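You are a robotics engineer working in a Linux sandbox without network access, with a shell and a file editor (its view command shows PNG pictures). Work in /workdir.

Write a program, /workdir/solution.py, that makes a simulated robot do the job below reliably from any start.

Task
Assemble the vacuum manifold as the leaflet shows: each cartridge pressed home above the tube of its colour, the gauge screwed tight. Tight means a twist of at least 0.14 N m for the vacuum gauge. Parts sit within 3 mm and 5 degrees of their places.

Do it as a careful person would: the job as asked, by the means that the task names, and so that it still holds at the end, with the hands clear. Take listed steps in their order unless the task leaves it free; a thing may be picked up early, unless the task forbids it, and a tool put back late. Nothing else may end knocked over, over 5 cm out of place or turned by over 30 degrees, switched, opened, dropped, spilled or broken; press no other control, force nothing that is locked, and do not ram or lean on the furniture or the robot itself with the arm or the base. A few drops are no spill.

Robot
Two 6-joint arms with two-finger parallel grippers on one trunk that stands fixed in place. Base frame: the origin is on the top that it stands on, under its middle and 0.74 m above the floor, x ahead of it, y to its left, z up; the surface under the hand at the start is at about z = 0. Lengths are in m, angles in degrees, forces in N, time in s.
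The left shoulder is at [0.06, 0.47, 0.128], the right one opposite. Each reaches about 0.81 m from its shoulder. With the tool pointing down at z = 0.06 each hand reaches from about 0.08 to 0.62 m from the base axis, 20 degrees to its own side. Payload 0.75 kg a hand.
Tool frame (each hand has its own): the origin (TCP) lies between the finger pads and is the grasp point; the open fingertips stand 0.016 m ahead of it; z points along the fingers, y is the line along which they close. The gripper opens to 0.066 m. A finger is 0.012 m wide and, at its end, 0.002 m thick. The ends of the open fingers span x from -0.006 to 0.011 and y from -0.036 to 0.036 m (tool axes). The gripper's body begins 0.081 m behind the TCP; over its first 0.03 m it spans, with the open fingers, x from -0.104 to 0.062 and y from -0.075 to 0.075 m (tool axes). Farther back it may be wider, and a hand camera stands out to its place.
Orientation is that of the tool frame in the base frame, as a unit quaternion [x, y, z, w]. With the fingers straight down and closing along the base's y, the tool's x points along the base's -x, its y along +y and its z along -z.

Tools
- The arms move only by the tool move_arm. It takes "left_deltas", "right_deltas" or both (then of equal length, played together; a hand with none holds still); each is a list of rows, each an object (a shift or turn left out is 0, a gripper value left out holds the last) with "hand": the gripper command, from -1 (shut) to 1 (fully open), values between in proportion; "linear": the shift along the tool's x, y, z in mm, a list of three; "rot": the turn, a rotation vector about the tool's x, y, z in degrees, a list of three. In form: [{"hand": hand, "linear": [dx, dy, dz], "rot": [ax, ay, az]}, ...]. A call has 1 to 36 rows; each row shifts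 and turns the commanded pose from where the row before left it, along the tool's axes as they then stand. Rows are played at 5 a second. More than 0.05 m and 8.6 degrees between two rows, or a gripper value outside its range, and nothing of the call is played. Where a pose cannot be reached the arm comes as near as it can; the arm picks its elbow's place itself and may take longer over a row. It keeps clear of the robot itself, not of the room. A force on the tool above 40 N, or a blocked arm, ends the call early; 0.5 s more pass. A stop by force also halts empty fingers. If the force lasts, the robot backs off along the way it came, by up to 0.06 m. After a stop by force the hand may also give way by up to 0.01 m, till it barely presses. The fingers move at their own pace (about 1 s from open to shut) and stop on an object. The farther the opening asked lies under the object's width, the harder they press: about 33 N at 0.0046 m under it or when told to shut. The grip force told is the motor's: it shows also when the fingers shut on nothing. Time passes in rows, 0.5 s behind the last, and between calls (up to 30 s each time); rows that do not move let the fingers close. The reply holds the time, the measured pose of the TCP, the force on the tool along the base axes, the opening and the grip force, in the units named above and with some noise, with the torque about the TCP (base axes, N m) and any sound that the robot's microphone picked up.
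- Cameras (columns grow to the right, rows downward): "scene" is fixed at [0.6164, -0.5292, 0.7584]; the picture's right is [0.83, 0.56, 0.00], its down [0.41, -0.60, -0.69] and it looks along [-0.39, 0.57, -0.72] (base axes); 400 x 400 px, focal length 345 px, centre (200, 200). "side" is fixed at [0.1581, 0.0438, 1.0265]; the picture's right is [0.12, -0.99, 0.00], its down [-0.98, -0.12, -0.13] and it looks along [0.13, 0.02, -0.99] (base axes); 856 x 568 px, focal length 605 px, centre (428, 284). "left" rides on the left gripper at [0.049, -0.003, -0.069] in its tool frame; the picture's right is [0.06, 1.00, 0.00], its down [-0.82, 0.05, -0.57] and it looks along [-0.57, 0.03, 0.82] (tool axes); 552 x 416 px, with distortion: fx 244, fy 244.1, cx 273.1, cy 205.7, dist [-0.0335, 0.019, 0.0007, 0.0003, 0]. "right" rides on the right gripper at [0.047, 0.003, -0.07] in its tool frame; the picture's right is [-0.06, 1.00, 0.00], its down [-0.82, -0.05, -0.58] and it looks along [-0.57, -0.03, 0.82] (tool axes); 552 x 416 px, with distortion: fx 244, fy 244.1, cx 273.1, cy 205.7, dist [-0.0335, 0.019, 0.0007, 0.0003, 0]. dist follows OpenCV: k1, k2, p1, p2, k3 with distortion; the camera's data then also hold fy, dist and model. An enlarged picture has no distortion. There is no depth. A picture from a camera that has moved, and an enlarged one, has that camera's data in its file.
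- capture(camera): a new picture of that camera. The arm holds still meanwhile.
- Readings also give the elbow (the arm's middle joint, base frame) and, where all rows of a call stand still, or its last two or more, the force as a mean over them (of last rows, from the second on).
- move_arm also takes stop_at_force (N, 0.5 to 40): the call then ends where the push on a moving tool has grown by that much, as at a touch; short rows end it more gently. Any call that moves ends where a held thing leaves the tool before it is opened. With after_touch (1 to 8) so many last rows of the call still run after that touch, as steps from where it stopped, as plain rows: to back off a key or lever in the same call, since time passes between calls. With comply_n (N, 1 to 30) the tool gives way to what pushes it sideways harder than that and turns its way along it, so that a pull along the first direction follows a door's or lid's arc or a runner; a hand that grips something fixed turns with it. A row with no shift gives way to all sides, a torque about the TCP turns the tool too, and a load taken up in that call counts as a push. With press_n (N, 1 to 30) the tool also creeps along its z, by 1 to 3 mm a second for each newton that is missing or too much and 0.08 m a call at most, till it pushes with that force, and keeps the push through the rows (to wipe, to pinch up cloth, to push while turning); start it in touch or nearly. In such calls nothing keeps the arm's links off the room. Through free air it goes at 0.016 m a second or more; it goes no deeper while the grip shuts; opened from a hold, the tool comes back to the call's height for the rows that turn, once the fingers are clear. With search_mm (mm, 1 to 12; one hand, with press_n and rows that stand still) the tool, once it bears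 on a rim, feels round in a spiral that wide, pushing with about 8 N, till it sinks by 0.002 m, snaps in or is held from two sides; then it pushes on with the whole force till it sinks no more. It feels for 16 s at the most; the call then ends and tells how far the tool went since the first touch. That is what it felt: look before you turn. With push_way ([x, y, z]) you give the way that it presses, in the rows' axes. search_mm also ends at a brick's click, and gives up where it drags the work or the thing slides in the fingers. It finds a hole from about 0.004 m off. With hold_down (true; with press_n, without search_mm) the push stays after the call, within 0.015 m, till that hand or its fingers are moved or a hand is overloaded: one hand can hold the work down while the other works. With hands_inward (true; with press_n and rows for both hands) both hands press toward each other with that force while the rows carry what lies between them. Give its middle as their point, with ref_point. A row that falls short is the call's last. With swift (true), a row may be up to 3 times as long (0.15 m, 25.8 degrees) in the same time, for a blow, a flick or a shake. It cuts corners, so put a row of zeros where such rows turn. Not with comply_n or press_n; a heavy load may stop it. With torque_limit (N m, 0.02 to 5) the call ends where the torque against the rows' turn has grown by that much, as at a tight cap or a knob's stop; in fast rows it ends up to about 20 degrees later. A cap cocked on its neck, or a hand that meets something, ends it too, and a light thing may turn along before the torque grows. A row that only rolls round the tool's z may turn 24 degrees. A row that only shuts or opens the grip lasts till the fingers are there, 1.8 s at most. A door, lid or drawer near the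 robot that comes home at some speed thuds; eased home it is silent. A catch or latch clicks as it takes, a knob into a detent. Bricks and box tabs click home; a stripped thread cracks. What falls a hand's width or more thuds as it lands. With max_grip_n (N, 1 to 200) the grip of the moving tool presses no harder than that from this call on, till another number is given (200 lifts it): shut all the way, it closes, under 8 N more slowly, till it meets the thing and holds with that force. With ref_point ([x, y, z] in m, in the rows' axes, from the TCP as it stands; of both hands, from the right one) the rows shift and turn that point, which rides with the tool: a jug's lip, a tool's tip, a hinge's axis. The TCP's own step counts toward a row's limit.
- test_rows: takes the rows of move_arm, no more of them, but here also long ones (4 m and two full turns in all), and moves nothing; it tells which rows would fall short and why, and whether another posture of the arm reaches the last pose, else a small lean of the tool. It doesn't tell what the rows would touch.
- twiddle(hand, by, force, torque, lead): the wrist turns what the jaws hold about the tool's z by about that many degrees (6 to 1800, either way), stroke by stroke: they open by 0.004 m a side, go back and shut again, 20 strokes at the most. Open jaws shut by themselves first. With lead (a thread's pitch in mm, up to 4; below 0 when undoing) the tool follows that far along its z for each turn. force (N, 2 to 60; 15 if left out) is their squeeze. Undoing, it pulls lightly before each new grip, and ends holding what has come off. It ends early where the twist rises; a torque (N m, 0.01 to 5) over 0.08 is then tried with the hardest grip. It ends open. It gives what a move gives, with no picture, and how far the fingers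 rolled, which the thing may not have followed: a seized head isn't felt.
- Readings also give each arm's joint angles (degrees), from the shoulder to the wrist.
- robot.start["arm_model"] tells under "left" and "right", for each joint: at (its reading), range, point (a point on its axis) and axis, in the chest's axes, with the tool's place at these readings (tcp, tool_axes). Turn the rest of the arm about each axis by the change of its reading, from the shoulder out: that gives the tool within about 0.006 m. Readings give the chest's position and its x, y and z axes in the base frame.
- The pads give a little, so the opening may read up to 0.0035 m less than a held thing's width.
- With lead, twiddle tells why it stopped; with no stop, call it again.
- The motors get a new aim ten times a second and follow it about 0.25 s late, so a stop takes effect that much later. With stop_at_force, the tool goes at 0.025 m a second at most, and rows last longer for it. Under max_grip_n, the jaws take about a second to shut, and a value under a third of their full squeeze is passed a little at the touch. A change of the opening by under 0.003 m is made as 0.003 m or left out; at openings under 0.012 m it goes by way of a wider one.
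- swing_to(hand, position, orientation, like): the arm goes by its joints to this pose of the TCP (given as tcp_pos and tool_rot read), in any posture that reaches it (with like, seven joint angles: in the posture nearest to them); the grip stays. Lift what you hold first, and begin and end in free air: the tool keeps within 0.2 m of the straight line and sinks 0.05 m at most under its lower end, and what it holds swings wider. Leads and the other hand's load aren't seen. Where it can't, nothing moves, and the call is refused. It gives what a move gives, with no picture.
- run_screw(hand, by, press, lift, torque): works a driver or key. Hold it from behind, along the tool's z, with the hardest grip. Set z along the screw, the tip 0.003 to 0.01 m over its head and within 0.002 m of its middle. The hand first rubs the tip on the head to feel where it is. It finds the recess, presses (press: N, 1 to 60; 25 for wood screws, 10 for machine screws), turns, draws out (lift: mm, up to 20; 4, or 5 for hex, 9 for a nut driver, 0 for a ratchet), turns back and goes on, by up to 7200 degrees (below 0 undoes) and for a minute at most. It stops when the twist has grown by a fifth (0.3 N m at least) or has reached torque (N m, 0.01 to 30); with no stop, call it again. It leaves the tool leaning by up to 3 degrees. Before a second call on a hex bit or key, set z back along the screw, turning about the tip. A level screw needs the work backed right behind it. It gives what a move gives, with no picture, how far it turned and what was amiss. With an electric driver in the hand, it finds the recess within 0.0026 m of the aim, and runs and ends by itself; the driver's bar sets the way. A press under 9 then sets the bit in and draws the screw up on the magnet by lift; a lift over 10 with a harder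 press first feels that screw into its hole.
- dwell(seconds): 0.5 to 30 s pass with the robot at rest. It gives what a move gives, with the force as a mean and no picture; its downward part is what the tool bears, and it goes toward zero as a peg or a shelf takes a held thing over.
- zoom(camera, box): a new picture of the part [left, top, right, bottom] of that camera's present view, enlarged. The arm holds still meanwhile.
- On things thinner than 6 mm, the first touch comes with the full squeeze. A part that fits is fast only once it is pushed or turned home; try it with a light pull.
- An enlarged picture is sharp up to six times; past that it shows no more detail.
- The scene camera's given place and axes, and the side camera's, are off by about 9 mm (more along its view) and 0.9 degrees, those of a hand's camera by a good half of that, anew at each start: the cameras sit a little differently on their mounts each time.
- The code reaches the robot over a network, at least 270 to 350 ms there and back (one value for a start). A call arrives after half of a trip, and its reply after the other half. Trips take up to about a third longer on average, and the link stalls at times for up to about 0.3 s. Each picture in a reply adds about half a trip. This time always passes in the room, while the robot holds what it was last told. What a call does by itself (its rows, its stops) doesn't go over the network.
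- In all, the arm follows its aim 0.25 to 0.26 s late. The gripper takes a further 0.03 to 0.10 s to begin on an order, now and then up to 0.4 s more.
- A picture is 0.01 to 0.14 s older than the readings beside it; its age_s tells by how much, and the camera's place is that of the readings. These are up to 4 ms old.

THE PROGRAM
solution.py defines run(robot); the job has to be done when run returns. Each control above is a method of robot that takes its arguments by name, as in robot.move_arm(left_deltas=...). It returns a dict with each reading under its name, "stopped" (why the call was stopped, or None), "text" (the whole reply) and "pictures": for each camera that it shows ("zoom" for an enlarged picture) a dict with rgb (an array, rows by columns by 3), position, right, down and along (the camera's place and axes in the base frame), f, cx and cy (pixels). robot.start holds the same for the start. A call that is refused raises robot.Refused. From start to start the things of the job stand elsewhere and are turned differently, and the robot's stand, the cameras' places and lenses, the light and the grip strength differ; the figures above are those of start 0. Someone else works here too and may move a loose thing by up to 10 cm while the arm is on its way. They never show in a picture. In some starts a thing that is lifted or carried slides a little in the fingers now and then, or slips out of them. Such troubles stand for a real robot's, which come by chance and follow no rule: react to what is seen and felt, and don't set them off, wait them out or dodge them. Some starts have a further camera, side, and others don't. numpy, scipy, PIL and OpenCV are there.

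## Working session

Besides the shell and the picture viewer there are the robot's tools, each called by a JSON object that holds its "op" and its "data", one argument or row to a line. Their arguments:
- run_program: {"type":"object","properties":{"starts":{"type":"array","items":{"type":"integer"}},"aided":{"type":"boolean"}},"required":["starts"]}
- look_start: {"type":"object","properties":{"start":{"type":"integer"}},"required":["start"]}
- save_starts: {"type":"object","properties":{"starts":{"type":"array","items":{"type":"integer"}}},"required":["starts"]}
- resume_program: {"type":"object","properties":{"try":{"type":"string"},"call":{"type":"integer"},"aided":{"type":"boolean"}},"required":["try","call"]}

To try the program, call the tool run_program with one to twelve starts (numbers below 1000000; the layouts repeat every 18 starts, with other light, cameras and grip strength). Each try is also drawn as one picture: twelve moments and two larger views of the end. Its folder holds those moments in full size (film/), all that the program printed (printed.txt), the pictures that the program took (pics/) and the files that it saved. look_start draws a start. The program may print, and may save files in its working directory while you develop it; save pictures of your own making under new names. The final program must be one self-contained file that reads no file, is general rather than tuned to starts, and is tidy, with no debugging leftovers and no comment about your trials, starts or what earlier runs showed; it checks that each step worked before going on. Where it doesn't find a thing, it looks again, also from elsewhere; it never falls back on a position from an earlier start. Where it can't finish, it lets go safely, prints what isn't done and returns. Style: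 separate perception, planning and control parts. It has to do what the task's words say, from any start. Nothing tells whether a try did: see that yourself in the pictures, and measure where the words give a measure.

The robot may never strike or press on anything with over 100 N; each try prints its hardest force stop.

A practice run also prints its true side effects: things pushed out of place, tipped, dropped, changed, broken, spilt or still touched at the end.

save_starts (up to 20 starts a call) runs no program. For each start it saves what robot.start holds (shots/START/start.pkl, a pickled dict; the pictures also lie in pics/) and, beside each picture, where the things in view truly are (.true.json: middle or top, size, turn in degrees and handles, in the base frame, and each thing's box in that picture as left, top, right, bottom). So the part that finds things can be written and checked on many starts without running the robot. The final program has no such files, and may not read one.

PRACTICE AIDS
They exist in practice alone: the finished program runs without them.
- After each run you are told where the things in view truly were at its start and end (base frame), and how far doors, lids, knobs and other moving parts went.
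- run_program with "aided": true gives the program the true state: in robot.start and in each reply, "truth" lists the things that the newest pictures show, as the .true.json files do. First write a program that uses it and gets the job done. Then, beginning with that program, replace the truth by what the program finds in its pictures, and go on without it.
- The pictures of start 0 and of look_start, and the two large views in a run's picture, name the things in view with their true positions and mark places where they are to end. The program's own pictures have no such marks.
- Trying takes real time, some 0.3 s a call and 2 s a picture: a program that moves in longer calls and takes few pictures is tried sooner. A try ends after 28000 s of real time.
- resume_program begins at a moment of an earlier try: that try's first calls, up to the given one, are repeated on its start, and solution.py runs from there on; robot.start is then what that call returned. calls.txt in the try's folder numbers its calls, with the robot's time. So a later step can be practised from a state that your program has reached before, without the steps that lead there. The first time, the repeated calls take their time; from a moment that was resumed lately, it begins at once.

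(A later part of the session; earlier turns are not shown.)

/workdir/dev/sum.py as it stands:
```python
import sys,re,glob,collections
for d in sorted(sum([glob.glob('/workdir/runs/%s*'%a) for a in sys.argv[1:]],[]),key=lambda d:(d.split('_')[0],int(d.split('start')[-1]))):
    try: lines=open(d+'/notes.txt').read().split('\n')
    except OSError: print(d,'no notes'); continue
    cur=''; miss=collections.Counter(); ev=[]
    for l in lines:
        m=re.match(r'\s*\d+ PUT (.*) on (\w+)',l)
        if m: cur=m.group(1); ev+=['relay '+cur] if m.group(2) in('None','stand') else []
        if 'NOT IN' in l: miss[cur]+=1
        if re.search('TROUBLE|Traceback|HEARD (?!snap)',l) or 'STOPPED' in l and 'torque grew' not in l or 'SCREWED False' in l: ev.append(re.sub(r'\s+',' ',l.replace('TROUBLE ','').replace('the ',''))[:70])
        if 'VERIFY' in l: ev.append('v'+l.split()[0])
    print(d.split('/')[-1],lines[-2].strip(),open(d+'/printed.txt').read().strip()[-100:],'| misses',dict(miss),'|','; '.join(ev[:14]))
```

{"op": "run_program", "data": {
  "starts": [108,109,110,111,112,113,114,115,116,117,118,125]
}}

```text
start 108: the program ran to its end; ended at 858 s after 424 calls; force stops 0; side effects: none; picture: runs/045_start108/film.png
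truly, at the start (base frame, m): manifold tank middle [0.391, 0.036, 0.053], turned 95.0 degrees; collection rack middle [0.508, 0.219, 0.042], turned 94.0 degrees; manifold lid middle [0.276, 0.257, 0.016], turned -95.0 degrees; red collection tube middle [0.287, -0.218, 0.042], turned -84.0 degrees; yellow collection tube middle [0.292, -0.268, 0.042], turned -84.0 degrees; blue collection tube middle [0.282, -0.168, 0.042], turned -84.0 degrees; vacuum gauge middle [0.327, -0.32, 0.04], turned -84.0 degrees; red cartridge middle [0.285, -0.063, 0.009], turned 41.0 degrees; yellow cartridge middle [0.273, 0.076, 0.008], turned 50.0 degrees; blue cartridge middle [0.473, -0.055, 0.009], turned 89.0 degrees; cartridge stand middle [0.32, -0.245, 0.016], turned -84.0 degrees; leaflet middle [0.659, 0.108, 0.133], turned -92.0 degrees
truly, at the end (base frame, m): manifold tank middle [0.391, 0.036, 0.053], turned 95.0 degrees; collection rack middle [0.394, 0.026, 0.056], turned 95.0 degrees; manifold lid middle [0.392, 0.026, 0.116], turned 94.0 degrees; red collection tube middle [0.4, -0.041, 0.057], turned -127.0 degrees; yellow collection tube middle [0.395, -0.008, 0.057], turned -126.0 degrees; blue collection tube middle [0.394, 0.026, 0.057], turned -158.0 degrees; vacuum gauge middle [0.387, 0.096, 0.14], turned 104.0 degrees; red cartridge middle [0.397, -0.041, 0.157], turned -57.0 degrees; yellow cartridge middle [0.395, -0.008, 0.157], turned 76.0 degrees; blue cartridge middle [0.392, 0.026, 0.157], turned 175.0 degrees; cartridge stand middle [0.318, -0.246, 0.016], turned -84.0 degrees; top plate middle [0.325, 0.865, 0.014], turned -84.0 degrees; glassware stand middle [0.215, -0.88, 0.017], turned -90.0 degrees
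The manifold is assembled.

start 109: the program ran to its end; ended at 755 s after 377 calls; force stops 0; side effects: none; picture: runs/045_start109/film.png
truly, at the start (base frame, m): manifold tank middle [0.254, -0.043, 0.053], turned 87.0 degrees; collection rack middle [0.531, 0.261, 0.042], turned -138.0 degrees; manifold lid middle [0.038, 0.158, 0.016], turned 134.0 degrees; red collection tube middle [0.243, -0.321, 0.042], turned -78.0 degrees; yellow collection tube middle [0.253, -0.37, 0.042], turned -78.0 degrees; blue collection tube middle [0.232, -0.272, 0.042], turned -78.0 degrees; vacuum gauge middle [0.294, -0.418, 0.04], turned -78.0 degrees; red cartridge middle [0.385, -0.132, 0.008], turned -24.0 degrees; yellow cartridge middle [0.403, 0.008, 0.009], turned -153.0 degrees; blue cartridge middle [0.113, -0.002, 0.009], turned 133.0 degrees; cartridge stand middle [0.278, -0.344, 0.016], turned -78.0 degrees
truly, at the end (base frame, m): manifold tank middle [0.254, -0.043, 0.053], turned 87.0 degrees; collection rack middle [0.252, -0.053, 0.056], turned 87.0 degrees; manifold lid middle [0.253, -0.054, 0.116], turned 86.0 degrees; red collection tube middle [0.25, -0.12, 0.057], turned -123.0 degrees; yellow collection tube middle [0.25, -0.087, 0.057], turned -102.0 degrees; blue collection tube middle [0.253, -0.052, 0.057], turned -134.0 degrees; vacuum gauge middle [0.257, 0.016, 0.14], turned -24.0 degrees; red cartridge middle [0.248, -0.122, 0.157], turned -48.0 degrees; yellow cartridge middle [0.25, -0.088, 0.157], turned -174.0 degrees; blue cartridge middle [0.253, -0.054, 0.157], turned 26.0 degrees; cartridge stand middle [0.277, -0.344, 0.016], turned -78.0 degrees
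The manifold is assembled.

start 110: the program ran to its end; ended at 877 s after 428 calls; force stops 0; side effects: none; picture: runs/045_start110/film.png
truly, at the start (base frame, m): manifold tank middle [0.267, 0.031, 0.053], turned -109.0 degrees; collection rack middle [0.337, 0.336, 0.042], turned -63.0 degrees; manifold lid middle [0.059, 0.256, 0.016], turned 31.0 degrees; red collection tube middle [0.207, -0.254, 0.042], turned -76.0 degrees; yellow collection tube middle [0.219, -0.303, 0.042], turned -76.0 degrees; blue collection tube middle [0.194, -0.206, 0.042], turned -76.0 degrees; vacuum gauge middle [0.261, -0.349, 0.04], turned -76.0 degrees; red cartridge middle [0.127, 0.0, 0.009], turned 169.0 degrees; yellow cartridge middle [0.067, -0.275, 0.009], turned 71.0 degrees; blue cartridge middle [0.388, -0.099, 0.009], turned 98.0 degrees; cartridge stand middle [0.243, -0.276, 0.016], turned -76.0 degrees
truly, at the end (base frame, m): manifold tank middle [0.267, 0.031, 0.053], turned -109.0 degrees; collection rack middle [0.271, 0.043, 0.056], turned -109.0 degrees; manifold lid middle [0.27, 0.041, 0.116], turned -109.0 degrees; red collection tube middle [0.293, 0.108, 0.057], turned -64.0 degrees; yellow collection tube middle [0.282, 0.076, 0.057], turned -49.0 degrees; blue collection tube middle [0.272, 0.043, 0.057], turned -67.0 degrees; vacuum gauge middle [0.247, -0.025, 0.14], turned -36.0 degrees; red cartridge middle [0.292, 0.105, 0.157], turned 53.0 degrees; yellow cartridge middle [0.281, 0.073, 0.157], turned -11.0 degrees; blue cartridge middle [0.27, 0.041, 0.157], turned -53.0 degrees; cartridge stand middle [0.241, -0.278, 0.016], turned -76.0 degrees; top plate middle [0.225, 0.815, 0.014], turned -84.0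 degrees
The manifold is assembled.

start 111: the program ran to its end; ended at 757 s after 388 calls; force stops 0; side effects: none; picture: runs/045_start111/film.png
truly, at the start (base frame, m): manifold tank middle [0.198, 0.039, 0.053], turned -7.0 degrees; collection rack middle [0.384, 0.392, 0.042], turned 113.0 degrees; manifold lid middle [0.155, 0.294, 0.016], turned 19.0 degrees; red collection tube middle [0.271, -0.191, 0.042], turned -97.0 degrees; yellow collection tube middle [0.265, -0.241, 0.042], turned -97.0 degrees; blue collection tube middle [0.277, -0.142, 0.042], turned -97.0 degrees; vacuum gauge middle [0.289, -0.299, 0.04], turned -97.0 degrees; red cartridge middle [0.305, -0.379, 0.009], turned -91.0 degrees; yellow cartridge middle [0.18, -0.227, 0.009], turned -55.0 degrees; blue cartridge middle [0.09, -0.067, 0.009], turned -35.0 degrees; cartridge stand middle [0.298, -0.225, 0.016], turned -97.0 degrees; leaflet middle [0.506, -0.039, 0.133], turned -90.0 degrees
truly, at the end (base frame, m): manifold tank middle [0.198, 0.039, 0.053], turned -7.0 degrees; collection rack middle [0.188, 0.042, 0.056], turned -7.0 degrees; manifold lid middle [0.188, 0.041, 0.116], turned -7.0 degrees; red collection tube middle [0.12, 0.049, 0.057], turned -78.0 degrees; yellow collection tube middle [0.153, 0.046, 0.057], turned -67.0 degrees; blue collection tube middle [0.188, 0.042, 0.057], turned -67.0 degrees; vacuum gauge middle [0.257, 0.033, 0.14], turned -56.0 degrees; red cartridge middle [0.12, 0.049, 0.157], turned -71.0 degrees; yellow cartridge middle [0.154, 0.045, 0.157], turned -43.0 degrees; blue cartridge middle [0.188, 0.041, 0.157], turned 71.0 degrees; cartridge stand middle [0.296, -0.226, 0.016], turned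 -97.0 degrees; top plate middle [0.225, 0.865, 0.014], turned -84.0 degrees
The manifold is assembled.

start 112: the program ran to its end; ended at 762 s after 374 calls; force stops 0; side effects: none; picture: runs/045_start112/film.png
truly, at the start (base frame, m): manifold tank middle [0.22, -0.005, 0.053], turned -5.0 degrees; collection rack middle [0.268, 0.396, 0.042], turned 36.0 degrees; manifold lid middle [0.112, 0.268, 0.016], turned 93.0 degrees; red collection tube middle [0.265, -0.225, 0.042], turned -90.0 degrees; yellow collection tube middle [0.265, -0.275, 0.042], turned -90.0 degrees; blue collection tube middle [0.265, -0.175, 0.042], turned -90.0 degrees; vacuum gauge middle [0.295, -0.33, 0.04], turned -90.0 degrees; red cartridge middle [0.102, -0.263, 0.009], turned 122.0 degrees; yellow cartridge middle [0.36, 0.116, 0.009], turned -30.0 degrees; blue cartridge middle [0.442, -0.121, 0.009], turned -65.0 degrees; cartridge stand middle [0.295, -0.255, 0.016], turned -90.0 degrees; leaflet middle [0.615, -0.055, 0.133], turned -85.0 degrees
truly, at the end (base frame, m): manifold tank middle [0.22, -0.006, 0.053], turned -5.0 degrees; collection rack middle [0.21, -0.004, 0.056], turned -5.0 degrees; manifold lid middle [0.208, -0.004, 0.116], turned -5.0 degrees; red collection tube middle [0.143, 0.003, 0.057], turned -55.0 degrees; yellow collection tube middle [0.177, -0.001, 0.057], turned -55.0 degrees; blue collection tube middle [0.21, -0.003, 0.057], turned -65.0 degrees; vacuum gauge middle [0.278, -0.01, 0.14], turned -55.0 degrees; red cartridge middle [0.14, 0.002, 0.157], turned -73.0 degrees; yellow cartridge middle [0.174, -0.001, 0.157], turned 44.0 degrees; blue cartridge middle [0.208, -0.004, 0.157], turned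 -25.0 degrees; cartridge stand middle [0.294, -0.256, 0.016], turned -90.0 degrees; top plate middle [0.275, 0.865, 0.014], turned -84.0 degrees; glassware stand middle [0.165, -0.88, 0.017], turned -90.0 degrees
The manifold is assembled.

start 113: the program ran to its end; ended at 220 s after 112 calls; force stops 0; side effects: none; picture: runs/045_start113/film.png
truly, at the start (base frame, m): manifold tank middle [0.391, 0.137, 0.053], turned -98.0 degrees; collection rack middle [0.503, 0.381, 0.042], turned 41.0 degrees; manifold lid middle [0.157, 0.292, 0.016], turned -19.0 degrees; red collection tube middle [0.198, -0.06, 0.042], turned -104.0 degrees; yellow collection tube middle [0.186, -0.109, 0.042], turned -104.0 degrees; blue collection tube middle [0.211, -0.012, 0.042], turned -104.0 degrees; vacuum gauge middle [0.201, -0.169, 0.04], turned -104.0 degrees; red cartridge middle [0.386, -0.137, 0.009], turned 8.0 degrees; yellow cartridge middle [0.254, 0.135, 0.008], turned 117.0 degrees; blue cartridge middle [0.31, -0.051, 0.008], turned -45.0 degrees; cartridge stand middle [0.22, -0.097, 0.016], turned -104.0 degrees; leaflet middle [0.637, 0.03, 0.133], turned -85.0 degrees
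truly, at the end (base frame, m): manifold tank middle [0.391, 0.137, 0.053], turned -98.0 degrees; collection rack middle [0.495, 0.22, 0.022], turned -103.0 degrees; manifold lid middle [0.157, 0.292, 0.016], turned -19.0 degrees; red collection tube middle [0.198, -0.06, 0.042], turned -104.0 degrees; yellow collection tube middle [0.186, -0.109, 0.042], turned -104.0 degrees; blue collection tube middle [0.211, -0.012, 0.042], turned -104.0 degrees; vacuum gauge middle [0.201, -0.169, 0.04], turned -104.0 degrees; red cartridge middle [0.386, -0.137, 0.009], turned 8.0 degrees; yellow cartridge middle [0.254, 0.135, 0.008], turned 117.0 degrees; blue cartridge middle [0.31, -0.051, 0.008], turned -45.0 degrees; glassware stand middle [0.215, -0.83, 0.017], turned -90.0 degrees
Stopped: no hand can bring the rack to its place. Not done: rack, red tube, yellow tube, blue tube, lid, gauge, red cartridge, yellow cartridge, blue cartridge.

start 114: the program ran to its end; ended at 910 s after 436 calls; force stops 0; side effects: none; picture: runs/045_start114/film.png
truly, at the start (base frame, m): manifold tank middle [0.319, -0.054, 0.053], turned 135.0 degrees; collection rack middle [0.371, 0.304, 0.042], turned 42.0 degrees; manifold lid middle [0.182, 0.116, 0.016], turned -180.0 degrees; red collection tube middle [0.295, -0.291, 0.042], turned -91.0 degrees; yellow collection tube middle [0.294, -0.341, 0.042], turned -91.0 degrees; blue collection tube middle [0.297, -0.241, 0.042], turned -91.0 degrees; vacuum gauge middle [0.323, -0.396, 0.04], turned -91.0 degrees; red cartridge middle [0.218, -0.346, 0.009], turned 109.0 degrees; yellow cartridge middle [0.161, -0.332, 0.009], turned 106.0 degrees; blue cartridge middle [0.086, -0.15, 0.009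], turned -36.0 degrees; cartridge stand middle [0.325, -0.321, 0.016], turned -91.0 degrees
truly, at the end (base frame, m): manifold tank middle [0.319, -0.054, 0.053], turned 135.0 degrees; collection rack middle [0.327, -0.059, 0.056], turned 135.0 degrees; manifold lid middle [0.326, -0.061, 0.116], turned 134.0 degrees; red collection tube middle [0.374, -0.107, 0.057], turned -86.0 degrees; yellow collection tube middle [0.351, -0.082, 0.057], turned -65.0 degrees; blue collection tube middle [0.327, -0.059, 0.057], turned -95.0 degrees; vacuum gauge middle [0.277, -0.011, 0.14], turned -103.0 degrees; red cartridge middle [0.374, -0.11, 0.157], turned -51.0 degrees; yellow cartridge middle [0.35, -0.086, 0.157], turned -145.0 degrees; blue cartridge middle [0.326, -0.061, 0.157], turned -163.0 degrees; cartridge stand middle [0.322, -0.322, 0.016], turned -91.0 degrees; top plate middle [0.225, 0.815, 0.014], turned -84.0 degrees
The manifold is assembled.

start 115: the program ran to its end; ended at 828 s after 427 calls; force stops 0; side effects: none; picture: runs/045_start115/film.png
truly, at the start (base frame, m): manifold tank middle [0.28, 0.079, 0.053], turned 1.0 degrees; collection rack middle [0.381, 0.356, 0.042], turned -76.0 degrees; manifold lid middle [0.102, 0.291, 0.016], turned -145.0 degrees; red collection tube middle [0.187, -0.213, 0.042], turned -88.0 degrees; yellow collection tube middle [0.188, -0.263, 0.042], turned -88.0 degrees; blue collection tube middle [0.185, -0.163, 0.042], turned -88.0 degrees; vacuum gauge middle [0.22, -0.317, 0.04], turned -88.0 degrees; red cartridge middle [0.347, -0.121, 0.009], turned 149.0 degrees; yellow cartridge middle [0.125, -0.028, 0.009], turned 68.0 degrees; blue cartridge middle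 [0.419, -0.184, 0.009], turned -86.0 degrees; cartridge stand middle [0.217, -0.242, 0.016], turned -88.0 degrees; leaflet middle [0.607, 0.03, 0.133], turned -84.0 degrees
truly, at the end (base frame, m): manifold tank middle [0.281, 0.079, 0.053], turned 1.0 degrees; collection rack middle [0.27, 0.081, 0.056], turned 1.0 degrees; manifold lid middle [0.269, 0.078, 0.116], turned 1.0 degrees; red collection tube middle [0.202, 0.079, 0.057], turned -48.0 degrees; yellow collection tube middle [0.236, 0.08, 0.057], turned -58.0 degrees; blue collection tube middle [0.27, 0.081, 0.057], turned -70.0 degrees; vacuum gauge middle [0.339, 0.08, 0.14], turned -89.0 degrees; red cartridge middle [0.201, 0.076, 0.157], turned -36.0 degrees; yellow cartridge middle [0.235, 0.077, 0.157], turned -61.0 degrees; blue cartridge middle [0.268, 0.078, 0.157], turned -47.0 degrees; glassware stand middle [0.165, -0.83, 0.017], turned -90.0 degrees; cartridge stand middle [0.217, -0.242, 0.016], turned -88.0 degrees
The manifold is assembled.

start 116: the program ran to its end; ended at 907 s after 439 calls; force stops 0; side effects: none; picture: runs/045_start116/film.png
truly, at the start (base frame, m): manifold tank middle [0.328, 0.063, 0.053], turned 94.0 degrees; collection rack middle [0.448, 0.372, 0.042], turned -101.0 degrees; manifold lid middle [0.076, 0.207, 0.016], turned -120.0 degrees; red collection tube middle [0.223, -0.18, 0.042], turned -94.0 degrees; yellow collection tube middle [0.22, -0.23, 0.042], turned -94.0 degrees; blue collection tube middle [0.226, -0.13, 0.042], turned -94.0 degrees; vacuum gauge middle [0.246, -0.287, 0.04], turned -94.0 degrees; red cartridge middle [0.444, 0.075, 0.009], turned 96.0 degrees; yellow cartridge middle [0.449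, -0.258, 0.009], turned -170.0 degrees; blue cartridge middle [0.384, -0.156, 0.009], turned -50.0 degrees; cartridge stand middle [0.251, -0.212, 0.016], turned -94.0 degrees; leaflet middle [0.602, 0.009, 0.133], turned -90.0 degrees
truly, at the end (base frame, m): manifold tank middle [0.328, 0.063, 0.053], turned 93.0 degrees; collection rack middle [0.329, 0.053, 0.056], turned 93.0 degrees; manifold lid middle [0.328, 0.052, 0.116], turned 93.0 degrees; red collection tube middle [0.332, -0.014, 0.057], turned -146.0 degrees; yellow collection tube middle [0.331, 0.019, 0.057], turned -146.0 degrees; blue collection tube middle [0.328, 0.053, 0.057], turned -16.0 degrees; vacuum gauge middle [0.324, 0.122, 0.14], turned 84.0 degrees; red cartridge middle [0.332, -0.015, 0.157], turned -170.0 degrees; yellow cartridge middle [0.33, 0.018, 0.157], turned 164.0 degrees; blue cartridge middle [0.328, 0.052, 0.157], turned 168.0 degrees; glassware stand middle [0.165, -0.83, 0.017], turned -90.0 degrees; cartridge stand middle [0.25, -0.213, 0.016], turned -94.0 degrees
The manifold is assembled.

start 117: the program ran to its end; ended at 1072 s after 447 calls; force stops 0; side effects: none; picture: runs/045_start117/film.png
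truly, at the start (base frame, m): manifold tank middle [0.299, 0.038, 0.053], turned 0.0 degrees; collection rack middle [0.443, 0.198, 0.042], turned -92.0 degrees; manifold lid middle [0.173, 0.249, 0.016], turned -78.0 degrees; red collection tube middle [0.23, -0.237, 0.042], turned -101.0 degrees; yellow collection tube middle [0.221, -0.286, 0.042], turned -101.0 degrees; blue collection tube middle [0.24, -0.188, 0.042], turned -101.0 degrees; vacuum gauge middle [0.239, -0.346, 0.04], turned -101.0 degrees; red cartridge middle [0.227, -0.087, 0.009], turned -94.0 degrees; yellow cartridge middle [0.356, -0.073, 0.009], turned 129.0 degrees; blue cartridge middle [0.383, -0.165, 0.009], turned 5.0 degrees; cartridge stand middle [0.254, -0.273, 0.016], turned -101.0 degrees; leaflet middle [0.605, -0.01, 0.133], turned -90.0 degrees
truly, at the end (base frame, m): manifold tank middle [0.299, 0.039, 0.053], turned 0.0 degrees; collection rack middle [0.288, 0.04, 0.056], turned 0.0 degrees; manifold lid middle [0.288, 0.039, 0.116], turned 0.0 degrees; red collection tube middle [0.219, 0.039, 0.057], turned -71.0 degrees; yellow collection tube middle [0.254, 0.04, 0.057], turned -60.0 degrees; blue collection tube middle [0.288, 0.04, 0.057], turned -71.0 degrees; vacuum gauge middle [0.358, 0.039, 0.14], turned -71.0 degrees; red cartridge middle [0.22, 0.039, 0.157], turned -59.0 degrees; yellow cartridge middle [0.254, 0.039, 0.157], turned -31.0 degrees; blue cartridge middle [0.288, 0.039, 0.157], turned -37.0 degrees; cartridge stand middle [0.254, -0.273, 0.016], turned -101.0 degrees
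The manifold is assembled.

start 118: the program ran to its end; ended at 704 s after 359 calls; force stops 0; side effects: none; picture: runs/045_start118/film.png
truly, at the start (base frame, m): manifold tank middle [0.251, -0.09, 0.053], turned 21.0 degrees; collection rack middle [0.299, 0.115, 0.042], turned 35.0 degrees; manifold lid middle [0.115, 0.125, 0.016], turned 80.0 degrees; red collection tube middle [0.215, -0.275, 0.042], turned -90.0 degrees; yellow collection tube middle [0.215, -0.325, 0.042], turned -90.0 degrees; blue collection tube middle [0.215, -0.225, 0.042], turned -90.0 degrees; vacuum gauge middle [0.245, -0.38, 0.04], turned -90.0 degrees; red cartridge middle [0.082, -0.228, 0.009], turned -165.0 degrees; yellow cartridge middle [0.381, -0.379, 0.009], turned -69.0 degrees; blue cartridge middle [0.363, -0.261, 0.009], turned 49.0 degrees; cartridge stand middle [0.245, -0.305, 0.016], turned -90.0 degrees
truly, at the end (base frame, m): manifold tank middle [0.252, -0.09, 0.053], turned 21.0 degrees; collection rack middle [0.242, -0.092, 0.056], turned 21.0 degrees; manifold lid middle [0.241, -0.093, 0.116], turned 21.0 degrees; red collection tube middle [0.179, -0.117, 0.057], turned -29.0 degrees; yellow collection tube middle [0.21, -0.104, 0.057], turned -20.0 degrees; blue collection tube middle [0.242, -0.091, 0.057], turned 141.0 degrees; vacuum gauge middle [0.307, -0.069, 0.14], turned -59.0 degrees; red cartridge middle [0.178, -0.117, 0.157], turned 160.0 degrees; yellow cartridge middle [0.21, -0.105, 0.157], turned -20.0 degrees; blue cartridge middle [0.241, -0.093, 0.157], turned -38.0 degrees; cartridge stand middle [0.245, -0.306, 0.016], turned -90.0 degrees; top plate middle [0.225, 0.815, 0.014], turned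 -84.0 degrees; purple sodium ball middle [0.275, 0.912, 0.034], turned -90.0 degrees
The manifold is assembled.

start 125: the program ran to its end; ended at 808 s after 387 calls; force stops 0; side effects: none; picture: runs/045_start125/film.png
truly, at the start (base frame, m): manifold tank middle [0.284, 0.045, 0.053], turned -88.0 degrees; collection rack middle [0.154, 0.231, 0.042], turned 6.0 degrees; manifold lid middle [0.144, 0.061, 0.016], turned 89.0 degrees; red collection tube middle [0.267, -0.211, 0.042], turned -89.0 degrees; yellow collection tube middle [0.268, -0.261, 0.042], turned -89.0 degrees; blue collection tube middle [0.266, -0.161, 0.042], turned -89.0 degrees; vacuum gauge middle [0.298, -0.316, 0.04], turned -89.0 degrees; red cartridge middle [0.148, -0.15, 0.009], turned -130.0 degrees; yellow cartridge middle [0.429, 0.054, 0.009], turned -2.0 degrees; blue cartridge middle [0.416, 0.169, 0.009], turned 69.0 degrees; cartridge stand middle [0.297, -0.241, 0.016], turned -89.0 degrees; leaflet middle [0.587, 0.184, 0.133], turned -88.0 degrees
truly, at the end (base frame, m): manifold tank middle [0.284, 0.045, 0.053], turned -88.0 degrees; collection rack middle [0.284, 0.057, 0.056], turned -88.0 degrees; manifold lid middle [0.283, 0.057, 0.116], turned -89.0 degrees; red collection tube middle [0.282, 0.126, 0.057], turned -28.0 degrees; yellow collection tube middle [0.283, 0.091, 0.057], turned 139.0 degrees; blue collection tube middle [0.284, 0.058, 0.057], turned -46.0 degrees; vacuum gauge middle [0.285, -0.013, 0.14], turned -58.0 degrees; red cartridge middle [0.282, 0.125, 0.157], turned -178.0 degrees; yellow cartridge middle [0.283, 0.091, 0.157], turned -67.0 degrees; blue cartridge middle [0.284, 0.057, 0.157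], turned 171.0 degrees; cartridge stand middle [0.297, -0.241, 0.016], turned -89.0 degrees; glassware stand middle [0.165, -0.83, 0.017], turned -90.0 degrees
The manifold is assembled.
```

```bash
cd /workdir; python3 dev/sum.py 045 2>&1 | cut -c1-300; awk '$1>=35' runs/045_start113/notes.txt | cut -c1-150 | head -70; grep -n "t=" runs/045_start117/notes.txt | cut -c1-110
```

```text
045_start108 424 END t=858 The manifold is assembled. | misses {} | v351
045_start109 377 END t=755 The manifold is assembled. | misses {} | 
045_start110 428 END t=876 The manifold is assembled. | misses {} | v303; v388
045_start111 388 END t=757 The manifold is assembled. | misses {} | v281
045_start112 374 END t=762 The manifold is assembled. | misses {} | 
045_start113 112 END t=220 rack, red tube, yellow tube, blue tube, lid, gauge, red cartridge, yellow cartridge, blue cartridge. | misses {} |  49 STOPPED: stopped in row 23 (left hand): held thing left tool; comm;  49 rack slipped out of fingers; v53; v56; v59;  62 no hand can bring rack to its plac
045_start114 436 END t=910 The manifold is assembled. | misses {} | v163; 172 lid is not where it was; v179; v315; v357
045_start115 427 END t=828 The manifold is assembled. | misses {} |  49 STOPPED: stopped in row 6 (left hand): held thing left tool; comma;  49 rack slipped out of fingers; v52; v203
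045_start116 439 END t=907 The manifold is assembled. | misses {} | v303; 318 red cartridge is not where it was; v322; v396
045_start117 447 END t=1071 The manifold is assembled. | misses {} | v175; 186 lid is not where it was; v204; v223
045_start118 359 END t=704 The manifold is assembled. | misses {} | 
045_start125 387 END t=808 The manifold is assembled. | misses {} | 
 35 STATE survey
 35 TAKE left rack t=67 lean 0 open 52 cost 0.1
 41   l see rack q0.81 n246 moved [-1.6  0.5 -1.6] [-0.1  0.3  0.1]
 42   slide 37: off [-0.7 -0.5  0.8] 0.2° F [-1.2  0.7  3.7]
 43   l see rack q0.73 n222 moved [-0.1  0.3  0.2] [-0.1 -0.   0. ]
 44   slide 23: off [ 0.4 -0.7  0.2] 0.3° F [ 1.  -0.6  4.4]
 45   grip 0 -> 29.3 33.1
 46   slide 35: off [-1.1  0.9 -4.6] 0.6° F [ 3.2 -1.2 -6.8]
 47   choose rack 0 slid [0.4 0.2 0. ] [ 0.4 -0.3 -0.1] 
 47 PUT rack on tank t=101 h 0 open 44 cost 0.0
 49    STOPPED: stopped in row 23 (left hand): the held thing left the tool; the commanded pose is now the measured one
 49 TROUBLE the rack slipped out of the fingers
 49 FIND rack t=108
 52   l see tank q0.82 n127 moved [ 0.2 -0.2  0.3] [-0. -0.  0.]
 52   l see red cartridge q0.73 n23 moved [-0.3 -0.1  0.6] [-0.1 -0.  -0. ]
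 52   l see blue cartridge q0.82 n25 moved [ 0.1 -0.1 -0. ] [ 0.   0.  -0.2]
 52   l see leaflet q0.91 n178 moved [ 0.  -0.   0.3] [ 0. -0. -0.]
 52   discover rack False 
 53   choose rack 0  
 53 VERIFY rack t=111
 56   l see rack q0.53 n421 moved [-3. -1.  1.] [-0.4  0.5 -0.3]
 56 VERIFY rack t=145
 59   l see rack q0.58 n423 moved [ 1.  -0.6  2.3] [-0.1 -0.6  0. ]
 59 VERIFY tank t=149
 62   l see tank q0.85 n185 moved [ 0.7 -0.4  0.2] [-0.1 -0.2 -0.1]
 62 TROUBLE no hand can bring the rack to its place
 62 VERIFY rack t=153
 65   l see rack q0.66 n435 moved [ 0.4 -0.5  1.8] [-0.1 -0.3 -0. ]
 65 VERIFY tank t=157
 68   l see tank q0.82 n186 moved [ 0.4  0.1 -0.3] [ 0.  -0.1 -0. ]
 68 TROUBLE no hand can bring the rack to its place
 68 VERIFY rack t=160
 71   l see rack q0.60 n444 moved [0.3 0.5 1.6] [ 0.2 -0.1  0.1]
 71 VERIFY tank t=165
 74   l see tank q0.86 n186 moved [ 0.2  0.1 -0.1] [ 0.  -0.1 -0. ]
 74 TROUBLE no hand can bring the rack to its place
 74 VERIFY rack t=169
 77   l see rack q0.70 n443 moved [0.1 0.1 0.5] [ 0.  -0.1 -0. ]
 77 VERIFY tank t=173
 80   l see tank q0.83 n177 moved [-0.2 -0.3  0.1] [-0.   0.1  0. ]
 80 TROUBLE no hand can bring the rack to its place
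 80 VERIFY rack t=177
 83   l see rack q0.68 n434 moved [0.3 0.1 1. ] [-0.  -0.1  0. ]
 83 VERIFY tank t=181
 86   l see tank q0.81 n184 moved [ 0.  -0.2 -0.1] [-0.1 -0.1 -0. ]
 86 TROUBLE no hand can bring the rack to its place
 86 VERIFY rack t=185
 89   l see rack q0.60 n417 moved [0.2 0.7 0.7] [ 0.1  0.  -0. ]
 89 VERIFY tank t=189
 92   l see tank q0.80 n188 moved [0.4 0.1 0. ] [ 0.  -0.1 -0. ]
 92 TROUBLE no hand can bring the rack to its place
 92 VERIFY rack t=193
 95   l see rack q0.60 n414 moved [-0.1  0.3  0.6] [-0.   0.1 -0. ]
 95 VERIFY tank t=197
 98   l see tank q0.81 n145 moved [ 0.2 -0.2  0.4] [-0. -0. -0.]
 98 TROUBLE no hand can bring the rack to its place
 98 VERIFY rack t=200
101   l see rack q0.60 n454 moved [0.7 0.6 0.9] [ 0.  -0.3  0.1]
101 VERIFY tank t=204
104   l see tank q0.77 n185 moved [ 0.3  0.2 -0.3] [ 0. -0. -0.]
104 TROUBLE no hand can bring the rack to its place
104 VERIFY rack t=208
107   l see rack q0.68 n441 moved [0.2 0.  0.4] [ 0.   0.  -0.1]
107 VERIFY tank t=211
110   l see tank q0.74 n172 moved [ 0.3 -0.   0. ] [-0.  -0.1 -0. ]
110 TROUBLE no hand can bring the rack to its place
110 TROUBLE no hand can bring the rack to its place
112 END t=220
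2: 35 TAKE left rack t=67 lean 0 open 52 cost 0.1
10: 47 PUT rack on tank t=103 h 0 open 44 cost 0.0
48: 72 TAKE right red tube t=145 lean -10 open 38 cost 0.0
59: 84 PUT red tube on rack t=172 h 0 open 20 cost 0.5
104:107 TAKE right yellow tube t=210 lean -10 open 38 cost 0.0
116:120 PUT yellow tube on rack t=235 h 0 open 24 cost 0.1
164:143 TAKE right blue tube t=273 lean -10 open 38 cost 0.0
175:155 PUT blue tube on rack t=299 h 0 open 20 cost 0.5
206:169 TAKE left lid t=324 lean 0 open 66 cost 0.0
211:175 VERIFY lid t=336
219:186 FIND lid t=361
250:204 VERIFY lid t=511
269:223 VERIFY lid t=610
271:226 TAKE left lid t=619 lean 0 open 66 cost 0.0
279:235 PUT lid on tank t=634 h 0 open 66 cost 0.2
322:255 TAKE right gauge t=665 lean -20 open 64 cost 0.0
333:267 PUT gauge on lid t=689 h 0 open 56 cost 0.0
367:287 SCREW left t=718 lean -15 stroke 180
437:345 TAKE right red cartridge t=885 lean 90 open 38 cost 0.6
445:356 PUT red cartridge on lid t=909 h 0 open 29 cost 0.6
480:376 TAKE right yellow cartridge t=940 lean -60 open 38 cost 0.1
488:387 PUT yellow cartridge on lid t=961 h 0 open 29 cost 0.2
533:408 TAKE right blue cartridge t=997 lean 60 open 38 cost 0.1
542:420 PUT blue cartridge on lid t=1022 h 0 open 29 cost 0.2
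604:447 END t=1071
```

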